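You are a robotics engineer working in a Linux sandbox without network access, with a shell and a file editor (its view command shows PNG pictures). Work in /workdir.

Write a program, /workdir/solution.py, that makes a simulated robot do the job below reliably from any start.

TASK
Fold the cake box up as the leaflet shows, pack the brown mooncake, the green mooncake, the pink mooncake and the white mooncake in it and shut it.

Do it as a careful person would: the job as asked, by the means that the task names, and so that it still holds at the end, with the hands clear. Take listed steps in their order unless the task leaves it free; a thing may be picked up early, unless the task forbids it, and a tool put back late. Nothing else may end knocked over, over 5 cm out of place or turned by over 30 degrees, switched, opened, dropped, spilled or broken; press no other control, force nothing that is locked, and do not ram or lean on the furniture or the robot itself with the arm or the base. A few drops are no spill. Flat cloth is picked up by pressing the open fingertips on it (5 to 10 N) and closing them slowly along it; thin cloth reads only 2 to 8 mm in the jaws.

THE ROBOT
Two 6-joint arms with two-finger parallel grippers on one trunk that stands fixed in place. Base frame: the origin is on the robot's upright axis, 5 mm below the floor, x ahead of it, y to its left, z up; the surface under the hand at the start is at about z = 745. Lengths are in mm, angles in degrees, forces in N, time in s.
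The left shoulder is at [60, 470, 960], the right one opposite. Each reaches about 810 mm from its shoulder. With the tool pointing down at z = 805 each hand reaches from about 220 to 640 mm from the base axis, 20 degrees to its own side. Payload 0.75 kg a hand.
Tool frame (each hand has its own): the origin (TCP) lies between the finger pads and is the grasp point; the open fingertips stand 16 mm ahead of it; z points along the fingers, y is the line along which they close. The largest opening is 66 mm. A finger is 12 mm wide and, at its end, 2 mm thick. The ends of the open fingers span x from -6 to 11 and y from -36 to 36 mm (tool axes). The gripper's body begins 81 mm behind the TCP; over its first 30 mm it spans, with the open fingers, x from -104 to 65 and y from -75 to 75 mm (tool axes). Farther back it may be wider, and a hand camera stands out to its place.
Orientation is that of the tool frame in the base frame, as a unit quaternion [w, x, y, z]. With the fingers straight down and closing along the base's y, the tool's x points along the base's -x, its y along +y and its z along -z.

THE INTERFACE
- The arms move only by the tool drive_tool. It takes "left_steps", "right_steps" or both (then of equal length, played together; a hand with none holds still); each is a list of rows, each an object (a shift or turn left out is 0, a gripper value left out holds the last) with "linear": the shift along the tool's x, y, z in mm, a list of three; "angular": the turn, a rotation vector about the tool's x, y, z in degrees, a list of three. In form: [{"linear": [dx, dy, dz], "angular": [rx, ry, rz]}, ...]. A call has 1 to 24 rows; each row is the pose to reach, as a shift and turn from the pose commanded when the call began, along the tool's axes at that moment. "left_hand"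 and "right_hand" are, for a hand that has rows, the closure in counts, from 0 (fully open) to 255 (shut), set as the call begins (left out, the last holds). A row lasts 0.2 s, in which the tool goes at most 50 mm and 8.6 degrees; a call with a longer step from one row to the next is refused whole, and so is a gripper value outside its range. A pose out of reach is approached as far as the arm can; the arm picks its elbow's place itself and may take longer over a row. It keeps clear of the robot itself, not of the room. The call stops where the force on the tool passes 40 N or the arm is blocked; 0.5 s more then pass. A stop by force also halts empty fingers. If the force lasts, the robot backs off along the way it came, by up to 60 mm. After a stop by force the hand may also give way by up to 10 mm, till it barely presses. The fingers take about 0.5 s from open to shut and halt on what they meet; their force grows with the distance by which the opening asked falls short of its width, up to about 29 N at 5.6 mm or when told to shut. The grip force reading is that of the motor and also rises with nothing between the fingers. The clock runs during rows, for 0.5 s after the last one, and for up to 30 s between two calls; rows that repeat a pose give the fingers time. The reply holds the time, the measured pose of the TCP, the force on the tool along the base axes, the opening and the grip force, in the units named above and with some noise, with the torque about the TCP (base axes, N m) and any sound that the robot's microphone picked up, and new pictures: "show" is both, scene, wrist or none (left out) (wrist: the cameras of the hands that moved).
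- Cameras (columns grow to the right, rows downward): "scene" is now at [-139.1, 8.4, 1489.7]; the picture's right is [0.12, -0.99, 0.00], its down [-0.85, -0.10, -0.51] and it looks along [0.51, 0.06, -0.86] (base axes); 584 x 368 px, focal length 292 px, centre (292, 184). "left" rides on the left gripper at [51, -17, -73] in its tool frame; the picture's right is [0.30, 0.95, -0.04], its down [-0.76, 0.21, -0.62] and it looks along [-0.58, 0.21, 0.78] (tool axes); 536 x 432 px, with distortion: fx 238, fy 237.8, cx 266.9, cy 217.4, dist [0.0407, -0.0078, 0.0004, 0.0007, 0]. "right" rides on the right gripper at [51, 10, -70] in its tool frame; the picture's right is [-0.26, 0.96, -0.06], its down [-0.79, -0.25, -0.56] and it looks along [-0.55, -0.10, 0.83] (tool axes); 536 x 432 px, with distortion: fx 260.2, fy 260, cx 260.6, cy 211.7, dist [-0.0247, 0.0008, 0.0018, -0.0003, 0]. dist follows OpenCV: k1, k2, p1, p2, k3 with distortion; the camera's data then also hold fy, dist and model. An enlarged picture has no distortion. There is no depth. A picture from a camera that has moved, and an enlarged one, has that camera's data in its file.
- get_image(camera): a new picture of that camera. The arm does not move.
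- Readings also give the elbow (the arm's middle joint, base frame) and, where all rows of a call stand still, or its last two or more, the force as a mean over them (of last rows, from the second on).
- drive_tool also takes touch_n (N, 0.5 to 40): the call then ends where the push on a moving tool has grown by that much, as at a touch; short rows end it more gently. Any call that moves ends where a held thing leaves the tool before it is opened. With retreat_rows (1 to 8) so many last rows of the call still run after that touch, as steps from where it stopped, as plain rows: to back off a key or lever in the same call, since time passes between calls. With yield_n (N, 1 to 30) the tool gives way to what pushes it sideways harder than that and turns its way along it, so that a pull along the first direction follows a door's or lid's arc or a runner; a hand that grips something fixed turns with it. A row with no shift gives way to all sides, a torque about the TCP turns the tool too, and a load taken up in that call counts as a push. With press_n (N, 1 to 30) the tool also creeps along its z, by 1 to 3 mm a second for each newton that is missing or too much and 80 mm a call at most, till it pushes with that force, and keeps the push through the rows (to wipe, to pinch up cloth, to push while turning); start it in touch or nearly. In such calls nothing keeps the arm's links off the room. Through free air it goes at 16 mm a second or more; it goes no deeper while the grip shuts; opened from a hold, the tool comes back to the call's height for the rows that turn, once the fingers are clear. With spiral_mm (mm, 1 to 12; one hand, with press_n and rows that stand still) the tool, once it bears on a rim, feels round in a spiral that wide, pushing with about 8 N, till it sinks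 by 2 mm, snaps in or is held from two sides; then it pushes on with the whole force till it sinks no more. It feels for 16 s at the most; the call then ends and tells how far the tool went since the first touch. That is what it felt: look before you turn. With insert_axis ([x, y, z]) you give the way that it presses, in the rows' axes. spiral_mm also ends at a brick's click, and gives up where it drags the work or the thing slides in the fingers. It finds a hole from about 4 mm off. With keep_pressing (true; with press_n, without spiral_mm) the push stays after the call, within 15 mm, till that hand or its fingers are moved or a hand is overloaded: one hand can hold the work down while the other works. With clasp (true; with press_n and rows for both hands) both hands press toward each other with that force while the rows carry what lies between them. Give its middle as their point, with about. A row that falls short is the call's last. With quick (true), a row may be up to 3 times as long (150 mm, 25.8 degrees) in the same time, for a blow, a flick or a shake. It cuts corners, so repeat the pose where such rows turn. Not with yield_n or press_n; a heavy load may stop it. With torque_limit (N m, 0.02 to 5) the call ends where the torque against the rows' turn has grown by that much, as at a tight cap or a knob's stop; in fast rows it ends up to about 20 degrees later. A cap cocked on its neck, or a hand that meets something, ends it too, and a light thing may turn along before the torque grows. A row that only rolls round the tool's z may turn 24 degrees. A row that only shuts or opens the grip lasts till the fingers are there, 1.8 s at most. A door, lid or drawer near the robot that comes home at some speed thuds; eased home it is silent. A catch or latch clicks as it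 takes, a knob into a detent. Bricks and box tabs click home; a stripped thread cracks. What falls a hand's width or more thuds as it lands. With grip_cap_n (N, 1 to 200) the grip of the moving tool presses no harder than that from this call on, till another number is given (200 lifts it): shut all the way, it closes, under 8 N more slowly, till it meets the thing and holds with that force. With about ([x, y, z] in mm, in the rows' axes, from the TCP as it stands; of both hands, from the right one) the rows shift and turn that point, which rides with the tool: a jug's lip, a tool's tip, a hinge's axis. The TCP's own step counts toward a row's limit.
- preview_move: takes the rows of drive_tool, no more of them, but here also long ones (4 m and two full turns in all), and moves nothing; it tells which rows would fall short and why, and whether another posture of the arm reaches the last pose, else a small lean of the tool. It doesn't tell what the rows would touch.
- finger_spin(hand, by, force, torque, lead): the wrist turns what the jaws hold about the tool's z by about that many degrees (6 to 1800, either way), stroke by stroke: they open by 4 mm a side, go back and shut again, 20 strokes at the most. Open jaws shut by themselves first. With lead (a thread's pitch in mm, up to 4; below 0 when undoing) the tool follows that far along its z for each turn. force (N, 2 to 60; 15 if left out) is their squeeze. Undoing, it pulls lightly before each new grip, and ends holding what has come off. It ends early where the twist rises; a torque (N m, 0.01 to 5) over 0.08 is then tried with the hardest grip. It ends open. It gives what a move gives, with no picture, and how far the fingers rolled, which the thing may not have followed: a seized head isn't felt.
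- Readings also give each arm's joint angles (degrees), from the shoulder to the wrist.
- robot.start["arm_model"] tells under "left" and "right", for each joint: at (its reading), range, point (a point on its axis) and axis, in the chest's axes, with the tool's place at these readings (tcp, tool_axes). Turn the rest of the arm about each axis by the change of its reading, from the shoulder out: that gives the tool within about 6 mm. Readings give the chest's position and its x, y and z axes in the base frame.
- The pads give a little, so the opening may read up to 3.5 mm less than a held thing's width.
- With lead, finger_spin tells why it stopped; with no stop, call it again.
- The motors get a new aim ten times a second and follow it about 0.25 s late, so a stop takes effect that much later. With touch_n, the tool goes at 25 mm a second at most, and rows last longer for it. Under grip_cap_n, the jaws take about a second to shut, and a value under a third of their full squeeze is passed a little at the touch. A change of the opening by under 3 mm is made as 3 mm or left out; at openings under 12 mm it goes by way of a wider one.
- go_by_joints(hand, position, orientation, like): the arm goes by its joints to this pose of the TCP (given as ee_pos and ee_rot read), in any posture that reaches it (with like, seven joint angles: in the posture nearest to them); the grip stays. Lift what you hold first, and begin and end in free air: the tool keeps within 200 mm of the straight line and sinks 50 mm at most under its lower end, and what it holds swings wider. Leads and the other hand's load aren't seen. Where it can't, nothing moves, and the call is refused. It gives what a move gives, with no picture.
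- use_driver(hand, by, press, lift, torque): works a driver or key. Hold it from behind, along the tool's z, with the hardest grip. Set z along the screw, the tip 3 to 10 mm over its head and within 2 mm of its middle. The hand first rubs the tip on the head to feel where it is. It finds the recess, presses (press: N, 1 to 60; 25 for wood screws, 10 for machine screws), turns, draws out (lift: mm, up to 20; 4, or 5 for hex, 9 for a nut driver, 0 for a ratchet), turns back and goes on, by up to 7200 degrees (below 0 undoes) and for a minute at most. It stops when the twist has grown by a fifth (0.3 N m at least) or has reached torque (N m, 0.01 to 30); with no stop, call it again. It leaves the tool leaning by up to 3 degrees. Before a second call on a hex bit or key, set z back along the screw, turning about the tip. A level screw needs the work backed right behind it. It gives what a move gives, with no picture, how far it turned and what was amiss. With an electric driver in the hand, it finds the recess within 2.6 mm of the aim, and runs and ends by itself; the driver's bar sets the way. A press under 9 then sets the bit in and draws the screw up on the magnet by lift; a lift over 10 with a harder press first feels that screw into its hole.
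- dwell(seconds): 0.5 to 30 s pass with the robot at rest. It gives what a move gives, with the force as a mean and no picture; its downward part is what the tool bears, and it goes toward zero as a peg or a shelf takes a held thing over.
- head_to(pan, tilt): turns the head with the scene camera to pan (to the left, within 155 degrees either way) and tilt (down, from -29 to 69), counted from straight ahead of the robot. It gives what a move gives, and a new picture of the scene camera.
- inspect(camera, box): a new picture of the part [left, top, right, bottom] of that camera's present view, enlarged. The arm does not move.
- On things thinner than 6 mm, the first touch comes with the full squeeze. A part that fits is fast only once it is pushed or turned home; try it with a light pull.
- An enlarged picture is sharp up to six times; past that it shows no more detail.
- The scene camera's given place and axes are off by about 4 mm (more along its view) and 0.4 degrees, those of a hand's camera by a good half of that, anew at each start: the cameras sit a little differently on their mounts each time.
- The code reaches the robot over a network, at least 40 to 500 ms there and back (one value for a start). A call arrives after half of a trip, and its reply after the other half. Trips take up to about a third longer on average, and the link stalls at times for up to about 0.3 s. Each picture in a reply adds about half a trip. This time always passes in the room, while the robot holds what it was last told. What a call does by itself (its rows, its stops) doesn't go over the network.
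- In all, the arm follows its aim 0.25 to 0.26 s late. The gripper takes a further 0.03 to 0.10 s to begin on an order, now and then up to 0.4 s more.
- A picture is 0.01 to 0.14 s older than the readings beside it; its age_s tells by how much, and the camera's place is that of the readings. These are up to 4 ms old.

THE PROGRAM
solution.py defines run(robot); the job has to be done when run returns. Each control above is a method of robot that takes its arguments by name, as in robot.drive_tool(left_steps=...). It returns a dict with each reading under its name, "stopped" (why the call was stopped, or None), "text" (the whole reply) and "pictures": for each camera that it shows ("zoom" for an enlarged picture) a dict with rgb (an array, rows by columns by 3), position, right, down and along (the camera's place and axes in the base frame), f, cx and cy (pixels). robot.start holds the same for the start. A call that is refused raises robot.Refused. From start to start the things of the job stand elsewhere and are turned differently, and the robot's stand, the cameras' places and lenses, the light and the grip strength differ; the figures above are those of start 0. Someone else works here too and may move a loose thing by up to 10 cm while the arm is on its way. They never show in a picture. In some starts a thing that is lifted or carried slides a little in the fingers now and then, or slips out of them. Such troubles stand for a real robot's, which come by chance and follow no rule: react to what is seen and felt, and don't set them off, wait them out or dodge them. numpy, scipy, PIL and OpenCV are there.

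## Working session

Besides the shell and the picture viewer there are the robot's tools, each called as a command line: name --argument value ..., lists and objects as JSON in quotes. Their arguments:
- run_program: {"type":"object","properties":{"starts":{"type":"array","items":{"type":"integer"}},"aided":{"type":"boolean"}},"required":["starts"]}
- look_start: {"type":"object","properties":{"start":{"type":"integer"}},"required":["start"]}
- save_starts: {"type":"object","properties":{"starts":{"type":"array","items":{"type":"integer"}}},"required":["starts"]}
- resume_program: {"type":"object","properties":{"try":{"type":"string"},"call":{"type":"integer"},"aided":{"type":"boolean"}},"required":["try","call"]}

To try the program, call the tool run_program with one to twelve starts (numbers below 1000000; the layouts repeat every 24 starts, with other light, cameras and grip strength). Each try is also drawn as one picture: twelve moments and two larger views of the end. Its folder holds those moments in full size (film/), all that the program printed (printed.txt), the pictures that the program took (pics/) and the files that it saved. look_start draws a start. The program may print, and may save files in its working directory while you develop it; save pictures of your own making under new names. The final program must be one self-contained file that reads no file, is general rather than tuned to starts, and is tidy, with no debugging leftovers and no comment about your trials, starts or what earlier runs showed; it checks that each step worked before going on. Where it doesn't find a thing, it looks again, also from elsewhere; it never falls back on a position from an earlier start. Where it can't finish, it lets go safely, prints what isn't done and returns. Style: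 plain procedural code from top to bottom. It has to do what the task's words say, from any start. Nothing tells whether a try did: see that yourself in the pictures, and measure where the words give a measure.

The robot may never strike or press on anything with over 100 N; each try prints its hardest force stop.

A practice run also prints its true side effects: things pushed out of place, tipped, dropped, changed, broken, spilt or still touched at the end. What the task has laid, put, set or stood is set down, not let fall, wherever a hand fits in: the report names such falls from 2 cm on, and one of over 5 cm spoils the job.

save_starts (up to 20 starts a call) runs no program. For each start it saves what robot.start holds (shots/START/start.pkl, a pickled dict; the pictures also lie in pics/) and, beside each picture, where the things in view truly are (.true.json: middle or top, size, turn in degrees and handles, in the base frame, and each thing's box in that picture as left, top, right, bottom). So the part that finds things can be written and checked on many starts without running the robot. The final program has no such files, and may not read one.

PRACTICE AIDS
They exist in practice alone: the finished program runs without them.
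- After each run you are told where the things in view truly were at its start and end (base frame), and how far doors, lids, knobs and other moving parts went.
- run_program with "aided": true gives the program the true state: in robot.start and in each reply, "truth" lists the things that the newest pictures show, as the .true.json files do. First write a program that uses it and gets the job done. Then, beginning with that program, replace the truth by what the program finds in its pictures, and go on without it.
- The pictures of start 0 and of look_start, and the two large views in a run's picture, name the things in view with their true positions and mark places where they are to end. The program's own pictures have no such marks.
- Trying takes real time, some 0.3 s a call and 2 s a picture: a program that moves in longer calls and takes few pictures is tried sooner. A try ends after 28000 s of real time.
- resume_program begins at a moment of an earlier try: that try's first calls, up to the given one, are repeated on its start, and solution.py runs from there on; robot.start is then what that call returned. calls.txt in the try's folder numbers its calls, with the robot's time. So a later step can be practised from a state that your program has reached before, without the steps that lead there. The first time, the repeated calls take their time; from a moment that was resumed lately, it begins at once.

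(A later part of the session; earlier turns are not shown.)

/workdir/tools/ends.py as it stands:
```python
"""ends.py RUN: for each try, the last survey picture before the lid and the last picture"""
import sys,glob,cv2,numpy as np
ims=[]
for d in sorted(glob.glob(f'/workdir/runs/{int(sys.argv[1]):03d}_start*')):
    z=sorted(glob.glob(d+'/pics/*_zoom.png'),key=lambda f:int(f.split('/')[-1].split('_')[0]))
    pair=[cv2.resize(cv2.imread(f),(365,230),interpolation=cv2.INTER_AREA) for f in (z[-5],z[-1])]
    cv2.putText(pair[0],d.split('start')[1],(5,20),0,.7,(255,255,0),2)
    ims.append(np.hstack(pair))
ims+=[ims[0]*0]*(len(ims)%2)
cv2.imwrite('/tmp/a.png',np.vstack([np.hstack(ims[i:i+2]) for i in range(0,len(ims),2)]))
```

run_program --starts '[4871,4872,4873,4874,4875,4876,4877,4878,4879,4880,4881,4882]'

```text
start 4871: the program ran to its end; ended at 1653 s after 877 calls; force stops 0; side effects: none; picture: runs/108_start4871/film.png
truly, at the start (base frame, mm): cake box middle [488.0, 359.0, 735.0], turned 17.0 degrees; brown mooncake middle [404.0, -74.0, 746.0], turned -170.0 degrees; cake box inside top [487.0, 361.0, 736.0], turned 17.0 degrees; green mooncake middle [425.0, -173.0, 746.0], turned 155.0 degrees; pink mooncake middle [386.0, 68.0, 746.0], turned -88.0 degrees; white mooncake middle [509.0, 15.0, 746.0], turned -137.0 degrees; cake box left front ear middle [410.0, 228.0, 735.0], turned to -0.0 degrees (shut 90.0, open 0.0); cake box left side middle [380.0, 326.0, 735.0], turned to -0.0 degrees (shut 90.0, open 0.0); cake box front wall middle [517.0, 261.0, 735.0], turned to -0.0 degrees (shut 90.0, open 0.0); cake box wall top middle [526.0, 234.0, 735.0], turned to -0.0 degrees (shut 90.0, open 0.0); cake box inner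 wall middle [534.0, 207.0, 735.0], turned to -0.0 degrees (shut 90.0, open 0.0); cake box left back ear middle [351.0, 424.0, 735.0], turned to 0.0 degrees (shut 90.0, open 0.0); cake box back wall middle [458.0, 457.0, 735.0], turned to -0.0 degrees (shut 90.0, open 0.0); cake box right front ear middle [625.0, 294.0, 735.0], turned to -0.0 degrees (shut 90.0, open 0.0); cake box right side middle [595.0, 392.0, 735.0], turned to -0.0 degrees (shut 90.0, open 0.0); cake box left lid wing middle [331.0, 523.0, 735.0], turned to 0.0 degrees (shut 90.0, open 0.0)
truly, at the end (base frame, mm): cake box middle [373.0, -31.0, 735.0], turned -3.0 degrees
truly, parts that move: cake box left front ear turns from 90 (shut) to 0 (open) degrees: -0 at the start, -23.9 to 147.8 on the way, 89.6 at the end; cake box left side turns from 90 (shut) to 0 (open) degrees: -0 at the start, -0 to 145 on the way, 89.1 at the end; cake box front wall turns from 90 (shut) to 0 (open) degrees: -0 at the start, -3.1 to 92.2 on the way, 89.4 at the end; cake box wall top turns from 90 (shut) to 0 (open) degrees: -0 at the start, -0.1 to 89.7 on the way, 86.5 at the end; cake box inner wall turns from 90 (shut) to 0 (open) degrees: -0 at the start, -0 to 123.9 on the way, 92.7 at the end; cake box left back ear turns from 90 (shut) to 0 (open) degrees: 0 at the start, -23.8 to 148.4 on the way, 89.5 at the end; cake box back wall turns from 90 (shut) to 0 (open) degrees: -0 at the start, -2 to 90.5 on the way, 88 at the end; cake box right front ear turns from 90 (shut) to 0 (open) degrees: -0 at the start, -19.7 to 147.2 on the way, 89.6 at the end
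The box is folded, packed and shut.

start 4872: the program ran to its end; ended at 1798 s after 825 calls; force stops 0; side effects: none; picture: runs/108_start4872/film.png
truly, at the start (base frame, mm): cake box middle [538.0, 267.0, 747.0], turned -20.0 degrees; brown mooncake middle [522.0, -210.0, 759.0], turned -67.0 degrees; cake box inside top [538.0, 269.0, 748.0], turned -20.0 degrees; green mooncake middle [382.0, 49.0, 759.0], turned -173.0 degrees; pink mooncake middle [393.0, -256.0, 759.0], turned -83.0 degrees; white mooncake middle [564.0, 18.0, 759.0], turned 136.0 degrees; cake box left front ear middle [397.0, 210.0, 747.0], turned to -0.0 degrees (shut 90.0, open 0.0); cake box inner wall middle [483.0, 117.0, 747.0], turned to -0.0 degrees (shut 90.0, open 0.0); cake box left side middle [432.0, 306.0, 747.0], turned to -0.0 degrees (shut 90.0, open 0.0); cake box wall top middle [492.0, 144.0, 747.0], turned to -0.0 degrees (shut 90.0, open 0.0); cake box front wall middle [502.0, 171.0, 747.0], turned to -0.0 degrees (shut 90.0, open 0.0); cake box left back ear middle [467.0, 401.0, 747.0], turned to 0.0 degrees (shut 90.0, open 0.0); cake box right front ear middle [607.0, 132.0, 747.0], turned to -0.0 degrees (shut 90.0, open 0.0); cake box back wall middle [573.0, 363.0, 747.0], turned to -0.0 degrees (shut 90.0, open 0.0)
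truly, at the end (base frame, mm): cake box middle [439.0, -33.0, 747.0], turned -4.0 degrees
truly, parts that move: cake box left front ear turns from 90 (shut) to 0 (open) degrees: -0 at the start, -27.9 to 147.5 on the way, 89.6 at the end; cake box inner wall turns from 90 (shut) to 0 (open) degrees: -0 at the start, -0 to 131.6 on the way, 92.7 at the end; cake box left side turns from 90 (shut) to 0 (open) degrees: -0 at the start, -0 to 146.8 on the way, 89.4 at the end; cake box wall top turns from 90 (shut) to 0 (open) degrees: -0 at the start, -0.3 to 90 on the way, 86.5 at the end; cake box front wall turns from 90 (shut) to 0 (open) degrees: -0 at the start, -3.3 to 91.5 on the way, 89.4 at the end; cake box left back ear turns from 90 (shut) to 0 (open) degrees: 0 at the start, -27.9 to 148.3 on the way, 89.4 at the end; cake box right front ear turns from 90 (shut) to 0 (open) degrees: -0 at the start, -15.6 to 149 on the way, 89.6 at the end; cake box back wall turns from 90 (shut) to 0 (open) degrees: -0 at the start, -2.2 to 90.5 on the way, 87.6 at the end
The box is folded, packed and shut.

start 4873: the program ran to its end; ended at 1657 s after 862 calls; force stops 1, the hardest at 40 N; side effects: none; picture: runs/108_start4873/film.png
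truly, at the start (base frame, mm): cake box middle [415.0, 168.0, 746.0], turned -52.0 degrees; brown mooncake middle [429.0, -67.0, 757.0], turned 45.0 degrees; cake box inside top [416.0, 169.0, 748.0], turned -52.0 degrees; green mooncake middle [331.0, -234.0, 757.0], turned -106.0 degrees; pink mooncake middle [303.0, -58.0, 757.0], turned -11.0 degrees; white mooncake middle [554.0, -1.0, 757.0], turned 128.0 degrees; cake box left side middle [346.0, 257.0, 746.0], turned to -0.0 degrees (shut 90.0, open 0.0); cake box front wall middle [334.0, 105.0, 746.0], turned to -0.0 degrees (shut 90.0, open 0.0); cake box left front ear middle [265.0, 194.0, 746.0], turned to -0.0 degrees (shut 90.0, open 0.0); cake box wall top middle [311.0, 88.0, 746.0], turned to -0.0 degrees (shut 90.0, open 0.0); cake box back wall middle [496.0, 231.0, 746.0], turned to -0.0 degrees (shut 90.0, open 0.0); cake box left back ear middle [427.0, 319.0, 746.0], turned to 0.0 degrees (shut 90.0, open 0.0); cake box inner wall middle [289.0, 70.0, 746.0], turned to -0.0 degrees (shut 90.0, open 0.0); cake box right side middle [484.0, 79.0, 746.0], turned to -0.0 degrees (shut 90.0, open 0.0); cake box right front ear middle [402.0, 17.0, 746.0], turned to -0.0 degrees (shut 90.0, open 0.0); cake box right back ear middle [564.0, 142.0, 746.0], turned to 0.0 degrees (shut 90.0, open 0.0)
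truly, at the end (base frame, mm): cake box middle [381.0, -29.0, 746.0], turned -1.0 degrees
truly, parts that move: cake box left side turns from 90 (shut) to 0 (open) degrees: -0 at the start, -0 to 142.6 on the way, 89 at the end; cake box front wall turns from 90 (shut) to 0 (open) degrees: -0 at the start, -3 to 94.5 on the way, 89.5 at the end; cake box left front ear turns from 90 (shut) to 0 (open) degrees: -0 at the start, -17.5 to 147.3 on the way, 89.6 at the end; cake box wall top turns from 90 (shut) to 0 (open) degrees: -0 at the start, -0.1 to 83.8 on the way, 82.7 at the end; cake box back wall turns from 90 (shut) to 0 (open) degrees: -0 at the start, -2.9 to 90.5 on the way, 89.4 at the end; cake box left back ear turns from 90 (shut) to 0 (open) degrees: 0 at the start, -17.4 to 148.5 on the way, 89.6 at the end; cake box inner wall turns from 90 (shut) to 0 (open) degrees: -0 at the start, -0 to 136.9 on the way, 96.5 at the end; cake box right side turns from 90 (shut) to 0 (open) degrees: -0 at the start, -0 to 142.1 on the way, 89.3 at the end
The box is folded, packed and shut.

start 4874: the program ran to its end; ended at 1833 s after 868 calls; force stops 0; side effects: none; picture: runs/108_start4874/film.png
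truly, at the start (base frame, mm): cake box middle [381.0, 364.0, 745.0], turned -17.0 degrees; brown mooncake middle [579.0, 55.0, 758.0], turned -123.0 degrees; cake box inside top [382.0, 366.0, 747.0], turned -17.0 degrees; green mooncake middle [510.0, 165.0, 758.0], turned -58.0 degrees; pink mooncake middle [605.0, -133.0, 758.0], turned 92.0 degrees; white mooncake middle [420.0, 26.0, 758.0], turned 105.0 degrees; cake box front wall middle [352.0, 266.0, 745.0], turned to -0.0 degrees (shut 90.0, open 0.0); cake box wall top middle [343.0, 239.0, 745.0], turned to -0.0 degrees (shut 90.0, open 0.0); cake box left front ear middle [244.0, 298.0, 745.0], turned to -0.0 degrees (shut 90.0, open 0.0); cake box left side middle [274.0, 397.0, 745.0], turned to -0.0 degrees (shut 90.0, open 0.0); cake box inner wall middle [335.0, 211.0, 745.0], turned to -0.0 degrees (shut 90.0, open 0.0); cake box right front ear middle [459.0, 234.0, 745.0], turned to -0.0 degrees (shut 90.0, open 0.0); cake box right side middle [489.0, 332.0, 745.0], turned to -0.0 degrees (shut 90.0, open 0.0); cake box back wall middle [411.0, 462.0, 745.0], turned to -0.0 degrees (shut 90.0, open 0.0); cake box left back ear middle [303.0, 494.0, 745.0], turned to 0.0 degrees (shut 90.0, open 0.0); cake box right back ear middle [518.0, 429.0, 745.0], turned to 0.0 degrees (shut 90.0, open 0.0)
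truly, at the end (base frame, mm): cake box middle [377.0, -28.0, 745.0], turned -4.0 degrees
truly, parts that move: cake box front wall turns from 90 (shut) to 0 (open) degrees: -0 at the start, -3.6 to 91.7 on the way, 89.4 at the end; cake box wall top turns from 90 (shut) to 0 (open) degrees: -0 at the start, -0.1 to 89.1 on the way, 87.6 at the end; cake box left front ear turns from 90 (shut) to 0 (open) degrees: -0 at the start, -42.6 to 147.5 on the way, 89.6 at the end; cake box left side turns from 90 (shut) to 0 (open) degrees: -0 at the start, -0 to 150.4 on the way, 89.2 at the end; cake box inner wall turns from 90 (shut) to 0 (open) degrees: -0 at the start, -0 to 113.4 on the way, 91.6 at the end; cake box right front ear turns from 90 (shut) to 0 (open) degrees: -0 at the start, -22.2 to 147.2 on the way, 89.6 at the end; cake box right side turns from 90 (shut) to 0 (open) degrees: -0 at the start, -0 to 144.8 on the way, 89.4 at the end; cake box back wall turns from 90 (shut) to 0 (open) degrees: -0 at the start, -1.9 to 90.5 on the way, 88.7 at the end
The box is folded, packed and shut.

start 4875: the program ran to its end; ended at 1604 s after 808 calls; force stops 0; side effects: none; picture: runs/108_start4875/film.png
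truly, at the start (base frame, mm): cake box middle [385.0, 264.0, 747.0], turned 44.0 degrees; brown mooncake middle [541.0, -91.0, 758.0], turned -8.0 degrees; cake box inside top [384.0, 265.0, 749.0], turned 44.0 degrees; green mooncake middle [366.0, -144.0, 758.0], turned 115.0 degrees; pink mooncake middle [420.0, -7.0, 758.0], turned -58.0 degrees; white mooncake middle [510.0, -311.0, 758.0], turned -84.0 degrees; cake box left side middle [304.0, 186.0, 747.0], turned to 0.0 degrees (shut 90.0, open 0.0); cake box left front ear middle [375.0, 112.0, 747.0], turned to -0.0 degrees (shut 90.0, open 0.0); cake box front wall middle [455.0, 190.0, 747.0], turned to -0.0 degrees (shut 90.0, open 0.0); cake box back wall middle [314.0, 338.0, 747.0], turned to -0.0 degrees (shut 90.0, open 0.0); cake box left back ear middle [233.0, 260.0, 747.0], turned to 0.0 degrees (shut 90.0, open 0.0); cake box wall top middle [475.0, 169.0, 747.0], turned to -0.0 degrees (shut 90.0, open 0.0); cake box inner wall middle [495.0, 148.0, 747.0], turned to -0.0 degrees (shut 90.0, open 0.0); cake box right side middle [466.0, 341.0, 747.0], turned to -0.0 degrees (shut 90.0, open 0.0); cake box right front ear middle [536.0, 267.0, 747.0], turned to -0.0 degrees (shut 90.0, open 0.0); cake box right back ear middle [395.0, 415.0, 747.0], turned to 0.0 degrees (shut 90.0, open 0.0)
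truly, at the end (base frame, mm): cake box middle [373.0, -25.0, 747.0], turned -3.0 degrees
truly, parts that move: cake box left side turns from 90 (shut) to 0 (open) degrees: 0 at the start, 0 to 141.7 on the way, 89 at the end; cake box left front ear turns from 90 (shut) to 0 (open) degrees: -0 at the start, -14.8 to 147.5 on the way, 89.6 at the end; cake box front wall turns from 90 (shut) to 0 (open) degrees: -0 at the start, -1.5 to 92.2 on the way, 89.5 at the end; cake box back wall turns from 90 (shut) to 0 (open) degrees: -0 at the start, -2.3 to 90.5 on the way, 87.7 at the end; cake box left back ear turns from 90 (shut) to 0 (open) degrees: 0 at the start, -14.7 to 148.2 on the way, 90.1 at the end; cake box wall top turns from 90 (shut) to 0 (open) degrees: -0 at the start, -0.1 to 84.9 on the way, 82.9 at the end; cake box inner wall turns from 90 (shut) to 0 (open) degrees: -0 at the start, -0 to 119.6 on the way, 96.2 at the end; cake box right side turns from 90 (shut) to 0 (open) degrees: -0 at the start, -0 to 140.4 on the way, 89.4 at the end
The box is folded, packed and shut.

start 4876: the program ran to its end; ended at 1754 s after 784 calls; force stops 0; side effects: none; picture: runs/108_start4876/film.png
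truly, at the start (base frame, mm): cake box middle [496.0, 279.0, 735.0], turned 14.0 degrees; brown mooncake middle [583.0, -253.0, 745.0], turned -13.0 degrees; cake box inside top [495.0, 281.0, 736.0], turned 14.0 degrees; green mooncake middle [481.0, 5.0, 745.0], turned 24.0 degrees; pink mooncake middle [360.0, -32.0, 745.0], turned -58.0 degrees; white mooncake middle [425.0, -121.0, 745.0], turned -47.0 degrees; cake box left side middle [387.0, 252.0, 735.0], turned to -0.0 degrees (shut 90.0, open 0.0); cake box left front ear middle [412.0, 153.0, 735.0], turned to -0.0 degrees (shut 90.0, open 0.0); cake box left back ear middle [362.0, 351.0, 735.0], turned to 0.0 degrees (shut 90.0, open 0.0); cake box front wall middle [521.0, 180.0, 735.0], turned to -0.0 degrees (shut 90.0, open 0.0); cake box wall top middle [528.0, 152.0, 735.0], turned to -0.0 degrees (shut 90.0, open 0.0); cake box back wall middle [471.0, 379.0, 735.0], turned to -0.0 degrees (shut 90.0, open 0.0); cake box inner wall middle [535.0, 125.0, 735.0], turned to -0.0 degrees (shut 90.0, open 0.0); cake box left lid wing middle [348.0, 451.0, 735.0], turned to 0.0 degrees (shut 90.0, open 0.0); cake box right side middle [604.0, 307.0, 735.0], turned to -0.0 degrees (shut 90.0, open 0.0); cake box right front ear middle [629.0, 207.0, 735.0], turned to -0.0 degrees (shut 90.0, open 0.0)
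truly, at the end (base frame, mm): cake box middle [380.0, -27.0, 735.0], turned -3.0 degrees
truly, parts that move: cake box left side turns from 90 (shut) to 0 (open) degrees: -0 at the start, -0 to 140.1 on the way, 88.9 at the end; cake box left front ear turns from 90 (shut) to 0 (open) degrees: -0 at the start, -11.4 to 148.2 on the way, 89.6 at the end; cake box left back ear turns from 90 (shut) to 0 (open) degrees: 0 at the start, -11.4 to 148.4 on the way, 89.6 at the end; cake box front wall turns from 90 (shut) to 0 (open) degrees: -0 at the start, -3 to 92.1 on the way, 89.5 at the end; cake box wall top turns from 90 (shut) to 0 (open) degrees: -0 at the start, -0.1 to 83.3 on the way, 81.3 at the end; cake box back wall turns from 90 (shut) to 0 (open) degrees: -0 at the start, -1.3 to 90.5 on the way, 87.6 at the end; cake box inner wall turns from 90 (shut) to 0 (open) degrees: -0 at the start, -0.1 to 123.7 on the way, 97.8 at the end; cake box left lid wing turns from 90 (shut) to 0 (open) degrees: 0 at the start, 0 to 151.9 on the way, 88 at the end
The box is folded, packed and shut.

start 4877: the program ran to its end; ended at 1501 s after 802 calls; force stops 0; side effects: none; picture: runs/108_start4877/film.png
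truly, at the start (base frame, mm): cake box middle [491.0, 219.0, 748.0], turned 15.0 degrees; brown mooncake middle [327.0, -81.0, 759.0], turned 70.0 degrees; cake box inside top [491.0, 221.0, 749.0], turned 15.0 degrees; green mooncake middle [458.0, -128.0, 759.0], turned 52.0 degrees; pink mooncake middle [326.0, -142.0, 759.0], turned 121.0 degrees; white mooncake middle [308.0, 86.0, 759.0], turned -141.0 degrees; cake box back wall middle [464.0, 318.0, 748.0], turned to -0.0 degrees (shut 90.0, open 0.0); cake box left back ear middle [356.0, 288.0, 748.0], turned to 0.0 degrees (shut 90.0, open 0.0); cake box left side middle [383.0, 190.0, 748.0], turned to -0.0 degrees (shut 90.0, open 0.0); cake box lid middle [439.0, 412.0, 748.0], turned to 0.0 degrees (shut 90.0, open 0.0); cake box left lid wing middle [340.0, 388.0, 748.0], turned to 0.0 degrees (shut 90.0, open 0.0); cake box right back ear middle [572.0, 347.0, 748.0], turned to 0.0 degrees (shut 90.0, open 0.0); cake box right side middle [599.0, 249.0, 748.0], turned to -0.0 degrees (shut 90.0, open 0.0); cake box front wall middle [518.0, 121.0, 748.0], turned to -0.0 degrees (shut 90.0, open 0.0); cake box left front ear middle [410.0, 91.0, 748.0], turned to -0.0 degrees (shut 90.0, open 0.0); cake box right lid wing middle [536.0, 441.0, 748.0], turned to 0.0 degrees (shut 90.0, open 0.0)
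truly, at the end (base frame, mm): cake box middle [374.0, -29.0, 748.0], turned -3.0 degrees
truly, parts that move: cake box back wall turns from 90 (shut) to 0 (open) degrees: -0 at the start, -2.2 to 90.5 on the way, 87.6 at the end; cake box left back ear turns from 90 (shut) to 0 (open) degrees: 0 at the start, -23.3 to 148.3 on the way, 89.6 at the end; cake box left side turns from 90 (shut) to 0 (open) degrees: -0 at the start, -0 to 144.8 on the way, 89.1 at the end; cake box lid turns from 90 (shut) to 0 (open) degrees: 0 at the start, 0 to 93.6 on the way, 93.6 at the end; cake box left lid wing turns from 90 (shut) to 0 (open) degrees: 0 at the start, 0 to 153.6 on the way, 87.9 at the end; cake box right back ear turns from 90 (shut) to 0 (open) degrees: 0 at the start, -22.2 to 149.1 on the way, 89.6 at the end; cake box right side turns from 90 (shut) to 0 (open) degrees: -0 at the start, -0 to 144.3 on the way, 89.4 at the end; cake box front wall turns from 90 (shut) to 0 (open) degrees: -0 at the start, -2.6 to 90.8 on the way, 89.4 at the end
The box is folded, packed and shut.

start 4878: the program ran to its end; ended at 1590 s after 848 calls; force stops 0; side effects: none; picture: runs/108_start4878/film.png
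truly, at the start (base frame, mm): cake box middle [398.0, 308.0, 741.0], turned 46.0 degrees; brown mooncake middle [321.0, -23.0, 753.0], turned -119.0 degrees; cake box inside top [397.0, 310.0, 742.0], turned 46.0 degrees; green mooncake middle [479.0, -309.0, 753.0], turned 41.0 degrees; pink mooncake middle [409.0, -289.0, 753.0], turned -88.0 degrees; white mooncake middle [467.0, -64.0, 753.0], turned 174.0 degrees; cake box left side middle [321.0, 227.0, 741.0], turned to 0.0 degrees (shut 90.0, open 0.0); cake box left front ear middle [396.0, 157.0, 741.0], turned to -0.0 degrees (shut 90.0, open 0.0); cake box left back ear middle [248.0, 297.0, 741.0], turned to 0.0 degrees (shut 90.0, open 0.0); cake box front wall middle [473.0, 238.0, 741.0], turned to -0.0 degrees (shut 90.0, open 0.0); cake box wall top middle [494.0, 218.0, 741.0], turned to -0.0 degrees (shut 90.0, open 0.0); cake box inner wall middle [514.0, 198.0, 741.0], turned to -0.0 degrees (shut 90.0, open 0.0); cake box back wall middle [324.0, 379.0, 741.0], turned to -0.0 degrees (shut 90.0, open 0.0); cake box left lid wing middle [182.0, 374.0, 741.0], turned to 0.0 degrees (shut 90.0, open 0.0); cake box right side middle [476.0, 390.0, 741.0], turned to -0.0 degrees (shut 90.0, open 0.0); cake box right front ear middle [550.0, 319.0, 741.0], turned to -0.0 degrees (shut 90.0, open 0.0)
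truly, at the end (base frame, mm): cake box middle [373.0, -32.0, 741.0], turned -4.0 degrees
truly, parts that move: cake box left side turns from 90 (shut) to 0 (open) degrees: 0 at the start, 0 to 142.4 on the way, 88.9 at the end; cake box left front ear turns from 90 (shut) to 0 (open) degrees: -0 at the start, -17 to 147.9 on the way, 89.6 at the end; cake box left back ear turns from 90 (shut) to 0 (open) degrees: 0 at the start, -17 to 148.1 on the way, 89.7 at the end; cake box front wall turns from 90 (shut) to 0 (open) degrees: -0 at the start, -1.6 to 91.8 on the way, 89.5 at the end; cake box wall top turns from 90 (shut) to 0 (open) degrees: -0 at the start, -0.1 to 83.8 on the way, 81.7 at the end; cake box inner wall turns from 90 (shut) to 0 (open) degrees: -0 at the start, -0 to 123.4 on the way, 97.5 at the end; cake box back wall turns from 90 (shut) to 0 (open) degrees: -0 at the start, -2.1 to 90.5 on the way, 87.7 at the end; cake box left lid wing turns from 90 (shut) to 0 (open) degrees: 0 at the start, 0 to 153.1 on the way, 87.9 at the end
The box is folded, packed and shut.

start 4879: the program ran to its end; ended at 1738 s after 872 calls; force stops 0; side effects: none; picture: runs/108_start4879/film.png
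truly, at the start (base frame, mm): cake box middle [493.0, 294.0, 745.0], turned 28.0 degrees; brown mooncake middle [417.0, -125.0, 755.0], turned 61.0 degrees; cake box inside top [492.0, 295.0, 746.0], turned 28.0 degrees; green mooncake middle [530.0, -41.0, 755.0], turned 18.0 degrees; pink mooncake middle [342.0, -7.0, 755.0], turned 8.0 degrees; white mooncake middle [416.0, 55.0, 755.0], turned 8.0 degrees; cake box back wall middle [446.0, 385.0, 745.0], turned to -0.0 degrees (shut 90.0, open 0.0); cake box left back ear middle [347.0, 332.0, 745.0], turned to 0.0 degrees (shut 90.0, open 0.0); cake box left side middle [394.0, 242.0, 745.0], turned to -0.0 degrees (shut 90.0, open 0.0); cake box lid middle [401.0, 470.0, 745.0], turned to 0.0 degrees (shut 90.0, open 0.0); cake box left lid wing middle [310.0, 426.0, 745.0], turned to 0.0 degrees (shut 90.0, open 0.0); cake box right back ear middle [545.0, 436.0, 745.0], turned to 0.0 degrees (shut 90.0, open 0.0); cake box right side middle [593.0, 346.0, 745.0], turned to -0.0 degrees (shut 90.0, open 0.0); cake box front wall middle [541.0, 203.0, 745.0], turned to -0.0 degrees (shut 90.0, open 0.0); cake box left front ear middle [441.0, 151.0, 745.0], turned to -0.0 degrees (shut 90.0, open 0.0); cake box right lid wing middle [489.0, 520.0, 745.0], turned to 0.0 degrees (shut 90.0, open 0.0)
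truly, at the end (base frame, mm): cake box middle [384.0, -23.0, 745.0], turned -3.0 degrees; cake box inside top [384.0, -21.0, 746.0], turned -3.0 degrees
truly, parts that move: cake box back wall turns from 90 (shut) to 0 (open) degrees: -0 at the start, -2 to 90.5 on the way, 88.9 at the end; cake box left back ear turns from 90 (shut) to 0 (open) degrees: 0 at the start, -13.8 to 148.9 on the way, 89.7 at the end; cake box left side turns from 90 (shut) to 0 (open) degrees: -0 at the start, -0 to 141.3 on the way, 88.9 at the end; cake box lid turns from 90 (shut) to 0 (open) degrees: 0 at the start, 0 to 92.1 on the way, 92.1 at the end; cake box left lid wing turns from 90 (shut) to 0 (open) degrees: 0 at the start, 0 to 153.9 on the way, 88.3 at the end; cake box right back ear turns from 90 (shut) to 0 (open) degrees: 0 at the start, -14.6 to 149.4 on the way, 89.6 at the end; cake box right side turns from 90 (shut) to 0 (open) degrees: -0 at the start, -0 to 141.6 on the way, 89.3 at the end; cake box front wall turns from 90 (shut) to 0 (open) degrees: -0 at the start, -1.8 to 92 on the way, 89.5 at the end
The box is folded, packed and shut.

start 4880: the program ran to its end; ended at 1823 s after 889 calls; force stops 0; side effects: none; picture: runs/108_start4880/film.png
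truly, at the start (base frame, mm): cake box middle [490.0, 354.0, 737.0], turned 23.0 degrees; brown mooncake middle [445.0, 134.0, 748.0], turned 106.0 degrees; cake box inside top [489.0, 355.0, 738.0], turned 23.0 degrees; green mooncake middle [389.0, 42.0, 748.0], turned -179.0 degrees; pink mooncake middle [512.0, 0.0, 748.0], turned 134.0 degrees; white mooncake middle [312.0, 213.0, 748.0], turned 155.0 degrees; cake box left back ear middle [347.0, 405.0, 737.0], turned to 0.0 degrees (shut 90.0, open 0.0); cake box back wall middle [450.0, 448.0, 737.0], turned to -0.0 degrees (shut 90.0, open 0.0); cake box left side middle [386.0, 311.0, 737.0], turned to -0.0 degrees (shut 90.0, open 0.0); cake box left lid wing middle [318.0, 502.0, 737.0], turned to 0.0 degrees (shut 90.0, open 0.0); cake box lid middle [413.0, 538.0, 737.0], turned to 0.0 degrees (shut 90.0, open 0.0); cake box left front ear middle [426.0, 216.0, 737.0], turned to -0.0 degrees (shut 90.0, open 0.0); cake box right back ear middle [554.0, 491.0, 737.0], turned to 0.0 degrees (shut 90.0, open 0.0); cake box front wall middle [529.0, 259.0, 737.0], turned to -0.0 degrees (shut 90.0, open 0.0); cake box right side middle [593.0, 397.0, 737.0], turned to -0.0 degrees (shut 90.0, open 0.0); cake box wall top middle [540.0, 233.0, 737.0], turned to -0.0 degrees (shut 90.0, open 0.0)
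truly, at the end (base frame, mm): cake box middle [379.0, -28.0, 737.0], turned -3.0 degrees
truly, parts that move: cake box left back ear turns from 90 (shut) to 0 (open) degrees: 0 at the start, -17.4 to 148.8 on the way, 89.7 at the end; cake box back wall turns from 90 (shut) to 0 (open) degrees: -0 at the start, -3 to 90.5 on the way, 87.6 at the end; cake box left side turns from 90 (shut) to 0 (open) degrees: -0 at the start, -0 to 142.6 on the way, 88.9 at the end; cake box left lid wing turns from 90 (shut) to 0 (open) degrees: 0 at the start, 0 to 154.3 on the way, 89.2 at the end; cake box lid turns from 90 (shut) to 0 (open) degrees: 0 at the start, -0.2 to 93.3 on the way, 93.3 at the end; cake box left front ear turns from 90 (shut) to 0 (open) degrees: -0 at the start, -17.5 to 147.3 on the way, 89.6 at the end; cake box right back ear turns from 90 (shut) to 0 (open) degrees: 0 at the start, -13.6 to 148.5 on the way, 89.7 at the end; cake box front wall turns from 90 (shut) to 0 (open) degrees: -0 at the start, -1.6 to 91.1 on the way, 89.5 at the end
The box is folded, packed and shut.

start 4881: the program ran to its end; ended at 1629 s after 948 calls; force stops 0; side effects: none; picture: runs/108_start4881/film.png
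truly, at the start (base frame, mm): cake box middle [428.0, 171.0, 737.0], turned 41.0 degrees; brown mooncake middle [642.0, -82.0, 748.0], turned 98.0 degrees; cake box inside top [427.0, 172.0, 739.0], turned 41.0 degrees; green mooncake middle [296.0, -74.0, 748.0], turned 46.0 degrees; pink mooncake middle [396.0, -180.0, 748.0], turned 100.0 degrees; white mooncake middle [465.0, -273.0, 748.0], turned -97.0 degrees; cake box left side middle [344.0, 97.0, 737.0], turned to 0.0 degrees (shut 90.0, open 0.0); cake box front wall middle [496.0, 94.0, 737.0], turned to -0.0 degrees (shut 90.0, open 0.0); cake box left front ear middle [412.0, 20.0, 737.0], turned to -0.0 degrees (shut 90.0, open 0.0); cake box back wall middle [360.0, 248.0, 737.0], turned to -0.0 degrees (shut 90.0, open 0.0); cake box left back ear middle [277.0, 173.0, 737.0], turned to 0.0 degrees (shut 90.0, open 0.0); cake box wall top middle [515.0, 73.0, 737.0], turned to -0.0 degrees (shut 90.0, open 0.0); cake box inner wall middle [534.0, 52.0, 737.0], turned to -0.0 degrees (shut 90.0, open 0.0); cake box right side middle [512.0, 245.0, 737.0], turned to -0.0 degrees (shut 90.0, open 0.0); cake box right front ear middle [580.0, 168.0, 737.0], turned to -0.0 degrees (shut 90.0, open 0.0); cake box right back ear middle [444.0, 322.0, 737.0], turned to 0.0 degrees (shut 90.0, open 0.0)
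truly, at the end (base frame, mm): cake box middle [372.0, -27.0, 737.0], turned -2.0 degrees
truly, parts that move: cake box left side turns from 90 (shut) to 0 (open) degrees: 0 at the start, 0 to 150.5 on the way, 88.9 at the end; cake box front wall turns from 90 (shut) to 0 (open) degrees: -0 at the start, -3 to 91.6 on the way, 89.5 at the end; cake box left front ear turns from 90 (shut) to 0 (open) degrees: -0 at the start, -43.4 to 148.5 on the way, 89.6 at the end; cake box back wall turns from 90 (shut) to 0 (open) degrees: -0 at the start, -1.4 to 90.5 on the way, 87.7 at the end; cake box left back ear turns from 90 (shut) to 0 (open) degrees: 0 at the start, -43.4 to 148.5 on the way, 89.7 at the end; cake box wall top turns from 90 (shut) to 0 (open) degrees: -0 at the start, -0.1 to 82.2 on the way, 80.4 at the end; cake box inner wall turns from 90 (shut) to 0 (open) degrees: -0 at the start, -0 to 119.9 on the way, 98.7 at the end; cake box right side turns from 90 (shut) to 0 (open) degrees: -0 at the start, -0 to 140.3 on the way, 89.4 at the end
The box is folded, packed and shut.

start 4882: the program ran to its end; ended at 1739 s after 762 calls; force stops 0; side effects: none; picture: runs/108_start4882/film.png
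truly, at the start (base frame, mm): cake box middle [355.0, 234.0, 743.0], turned 9.0 degrees; brown mooncake middle [397.0, -174.0, 755.0], turned 35.0 degrees; cake box inside top [354.0, 236.0, 744.0], turned 9.0 degrees; green mooncake middle [455.0, -39.0, 755.0], turned 93.0 degrees; pink mooncake middle [501.0, 11.0, 755.0], turned -102.0 degrees; white mooncake middle [336.0, 18.0, 755.0], turned 82.0 degrees; cake box inner wall middle [379.0, 76.0, 743.0], turned to -0.0 degrees (shut 90.0, open 0.0); cake box wall top middle [375.0, 104.0, 743.0], turned to -0.0 degrees (shut 90.0, open 0.0); cake box front wall middle [371.0, 133.0, 743.0], turned to -0.0 degrees (shut 90.0, open 0.0); cake box left front ear middle [260.0, 115.0, 743.0], turned to -0.0 degrees (shut 90.0, open 0.0); cake box left side middle [244.0, 217.0, 743.0], turned to -0.0 degrees (shut 90.0, open 0.0); cake box back wall middle [339.0, 335.0, 743.0], turned to 0.0 degrees (shut 90.0, open 0.0); cake box right side middle [466.0, 251.0, 743.0], turned to -0.0 degrees (shut 90.0, open 0.0); cake box right front ear middle [481.0, 150.0, 743.0], turned to -0.0 degrees (shut 90.0, open 0.0); cake box left back ear middle [228.0, 317.0, 743.0], turned to 0.0 degrees (shut 90.0, open 0.0); cake box right back ear middle [450.0, 352.0, 743.0], turned to 0.0 degrees (shut 90.0, open 0.0)
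truly, at the end (base frame, mm): cake box middle [412.0, -31.0, 743.0], turned -3.0 degrees
truly, parts that move: cake box inner wall turns from 90 (shut) to 0 (open) degrees: -0 at the start, -0 to 122.2 on the way, 96.7 at the end; cake box wall top turns from 90 (shut) to 0 (open) degrees: -0 at the start, -0.1 to 84.4 on the way, 82.5 at the end; cake box front wall turns from 90 (shut) to 0 (open) degrees: -0 at the start, -2.3 to 92.3 on the way, 89.5 at the end; cake box left front ear turns from 90 (shut) to 0 (open) degrees: -0 at the start, -27.4 to 147.5 on the way, 89.6 at the end; cake box left side turns from 90 (shut) to 0 (open) degrees: -0 at the start, -0 to 146.1 on the way, 89 at the end; cake box back wall turns from 90 (shut) to 0 (open) degrees: 0 at the start, -3.2 to 90.5 on the way, 88.4 at the end; cake box right side turns from 90 (shut) to 0 (open) degrees: -0 at the start, -0 to 144.4 on the way, 89.4 at the end; cake box right front ear turns from 90 (shut) to 0 (open) degrees: -0 at the start, -22.2 to 147.8 on the way, 89.6 at the end
The box is folded, packed and shut.
```

```bash
cd /workdir && python3 tools/ends.py 108; md5sum solution.py dev/final_107.py; grep -v "drive_tool$\|inspect$\|go_by_joints$\|dwell$\|head_to$" runs/108_start4873/calls.txt | head; cat tools/seq.py
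```

```text
26c6d5b09ef72fe4fb60f6e759b60725  solution.py
26c6d5b09ef72fe4fb60f6e759b60725  dev/final_107.py
"""seq.py RUN START [FROM]: compressed call sequence and picture names"""
import itertools,sys,glob,os
d=f'/workdir/runs/{int(sys.argv[1]):03d}_start{sys.argv[2]}'
a=int(sys.argv[3]) if len(sys.argv)>3 else 0
L=[l.split() for l in open(d+'/calls.txt') if l[0].isdigit()]
print(' '.join(f"{'G' if k=='get_image' else k[0] if k!='dwell' else 'w'}{len(g)}"+(f"@{g[0][0]}" if k=='inspect' else '') for k,g in ((k,list(g)) for k,g in itertools.groupby([l for l in L if int(l[0])>=a],key=lambda l:l[3]))))
P=sorted((int(os.path.basename(p).split('_')[0]),os.path.basename(p).split('_')[1][0]) for p in glob.glob(d+'/pics/*.png'))
print(' '.join(f'{n}{c}' for n,c in P if n>=a))
```

View /tmp/a.png

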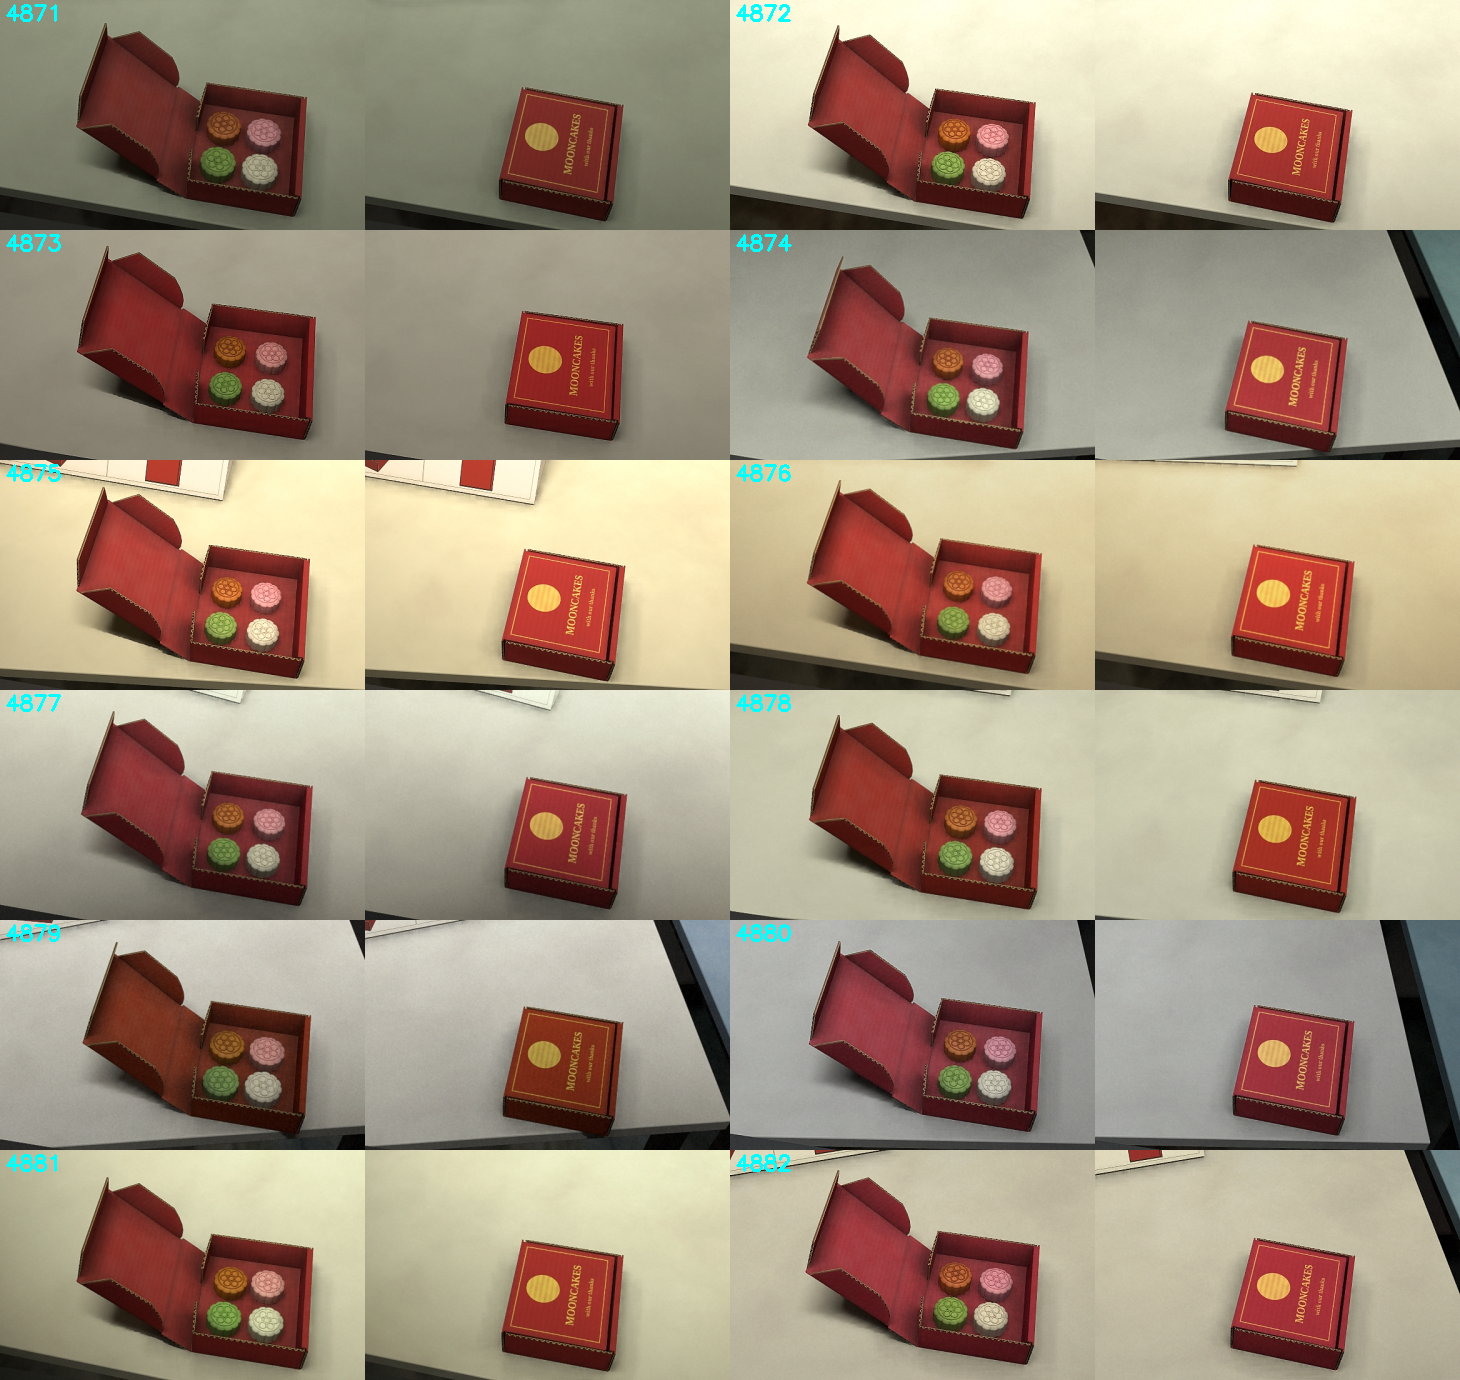

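View /workdir/runs/108_start4873/film.png

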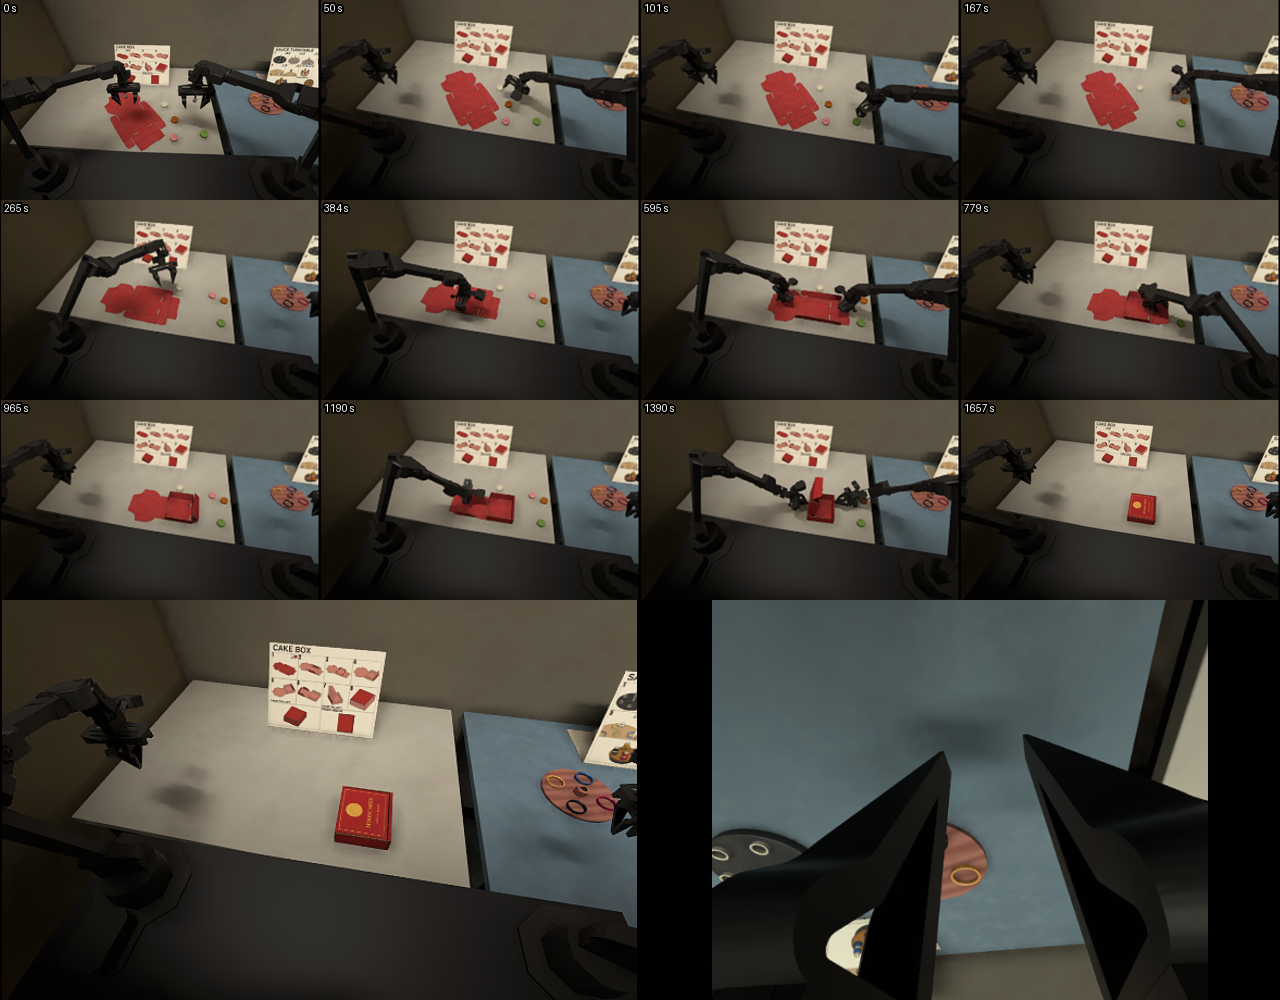

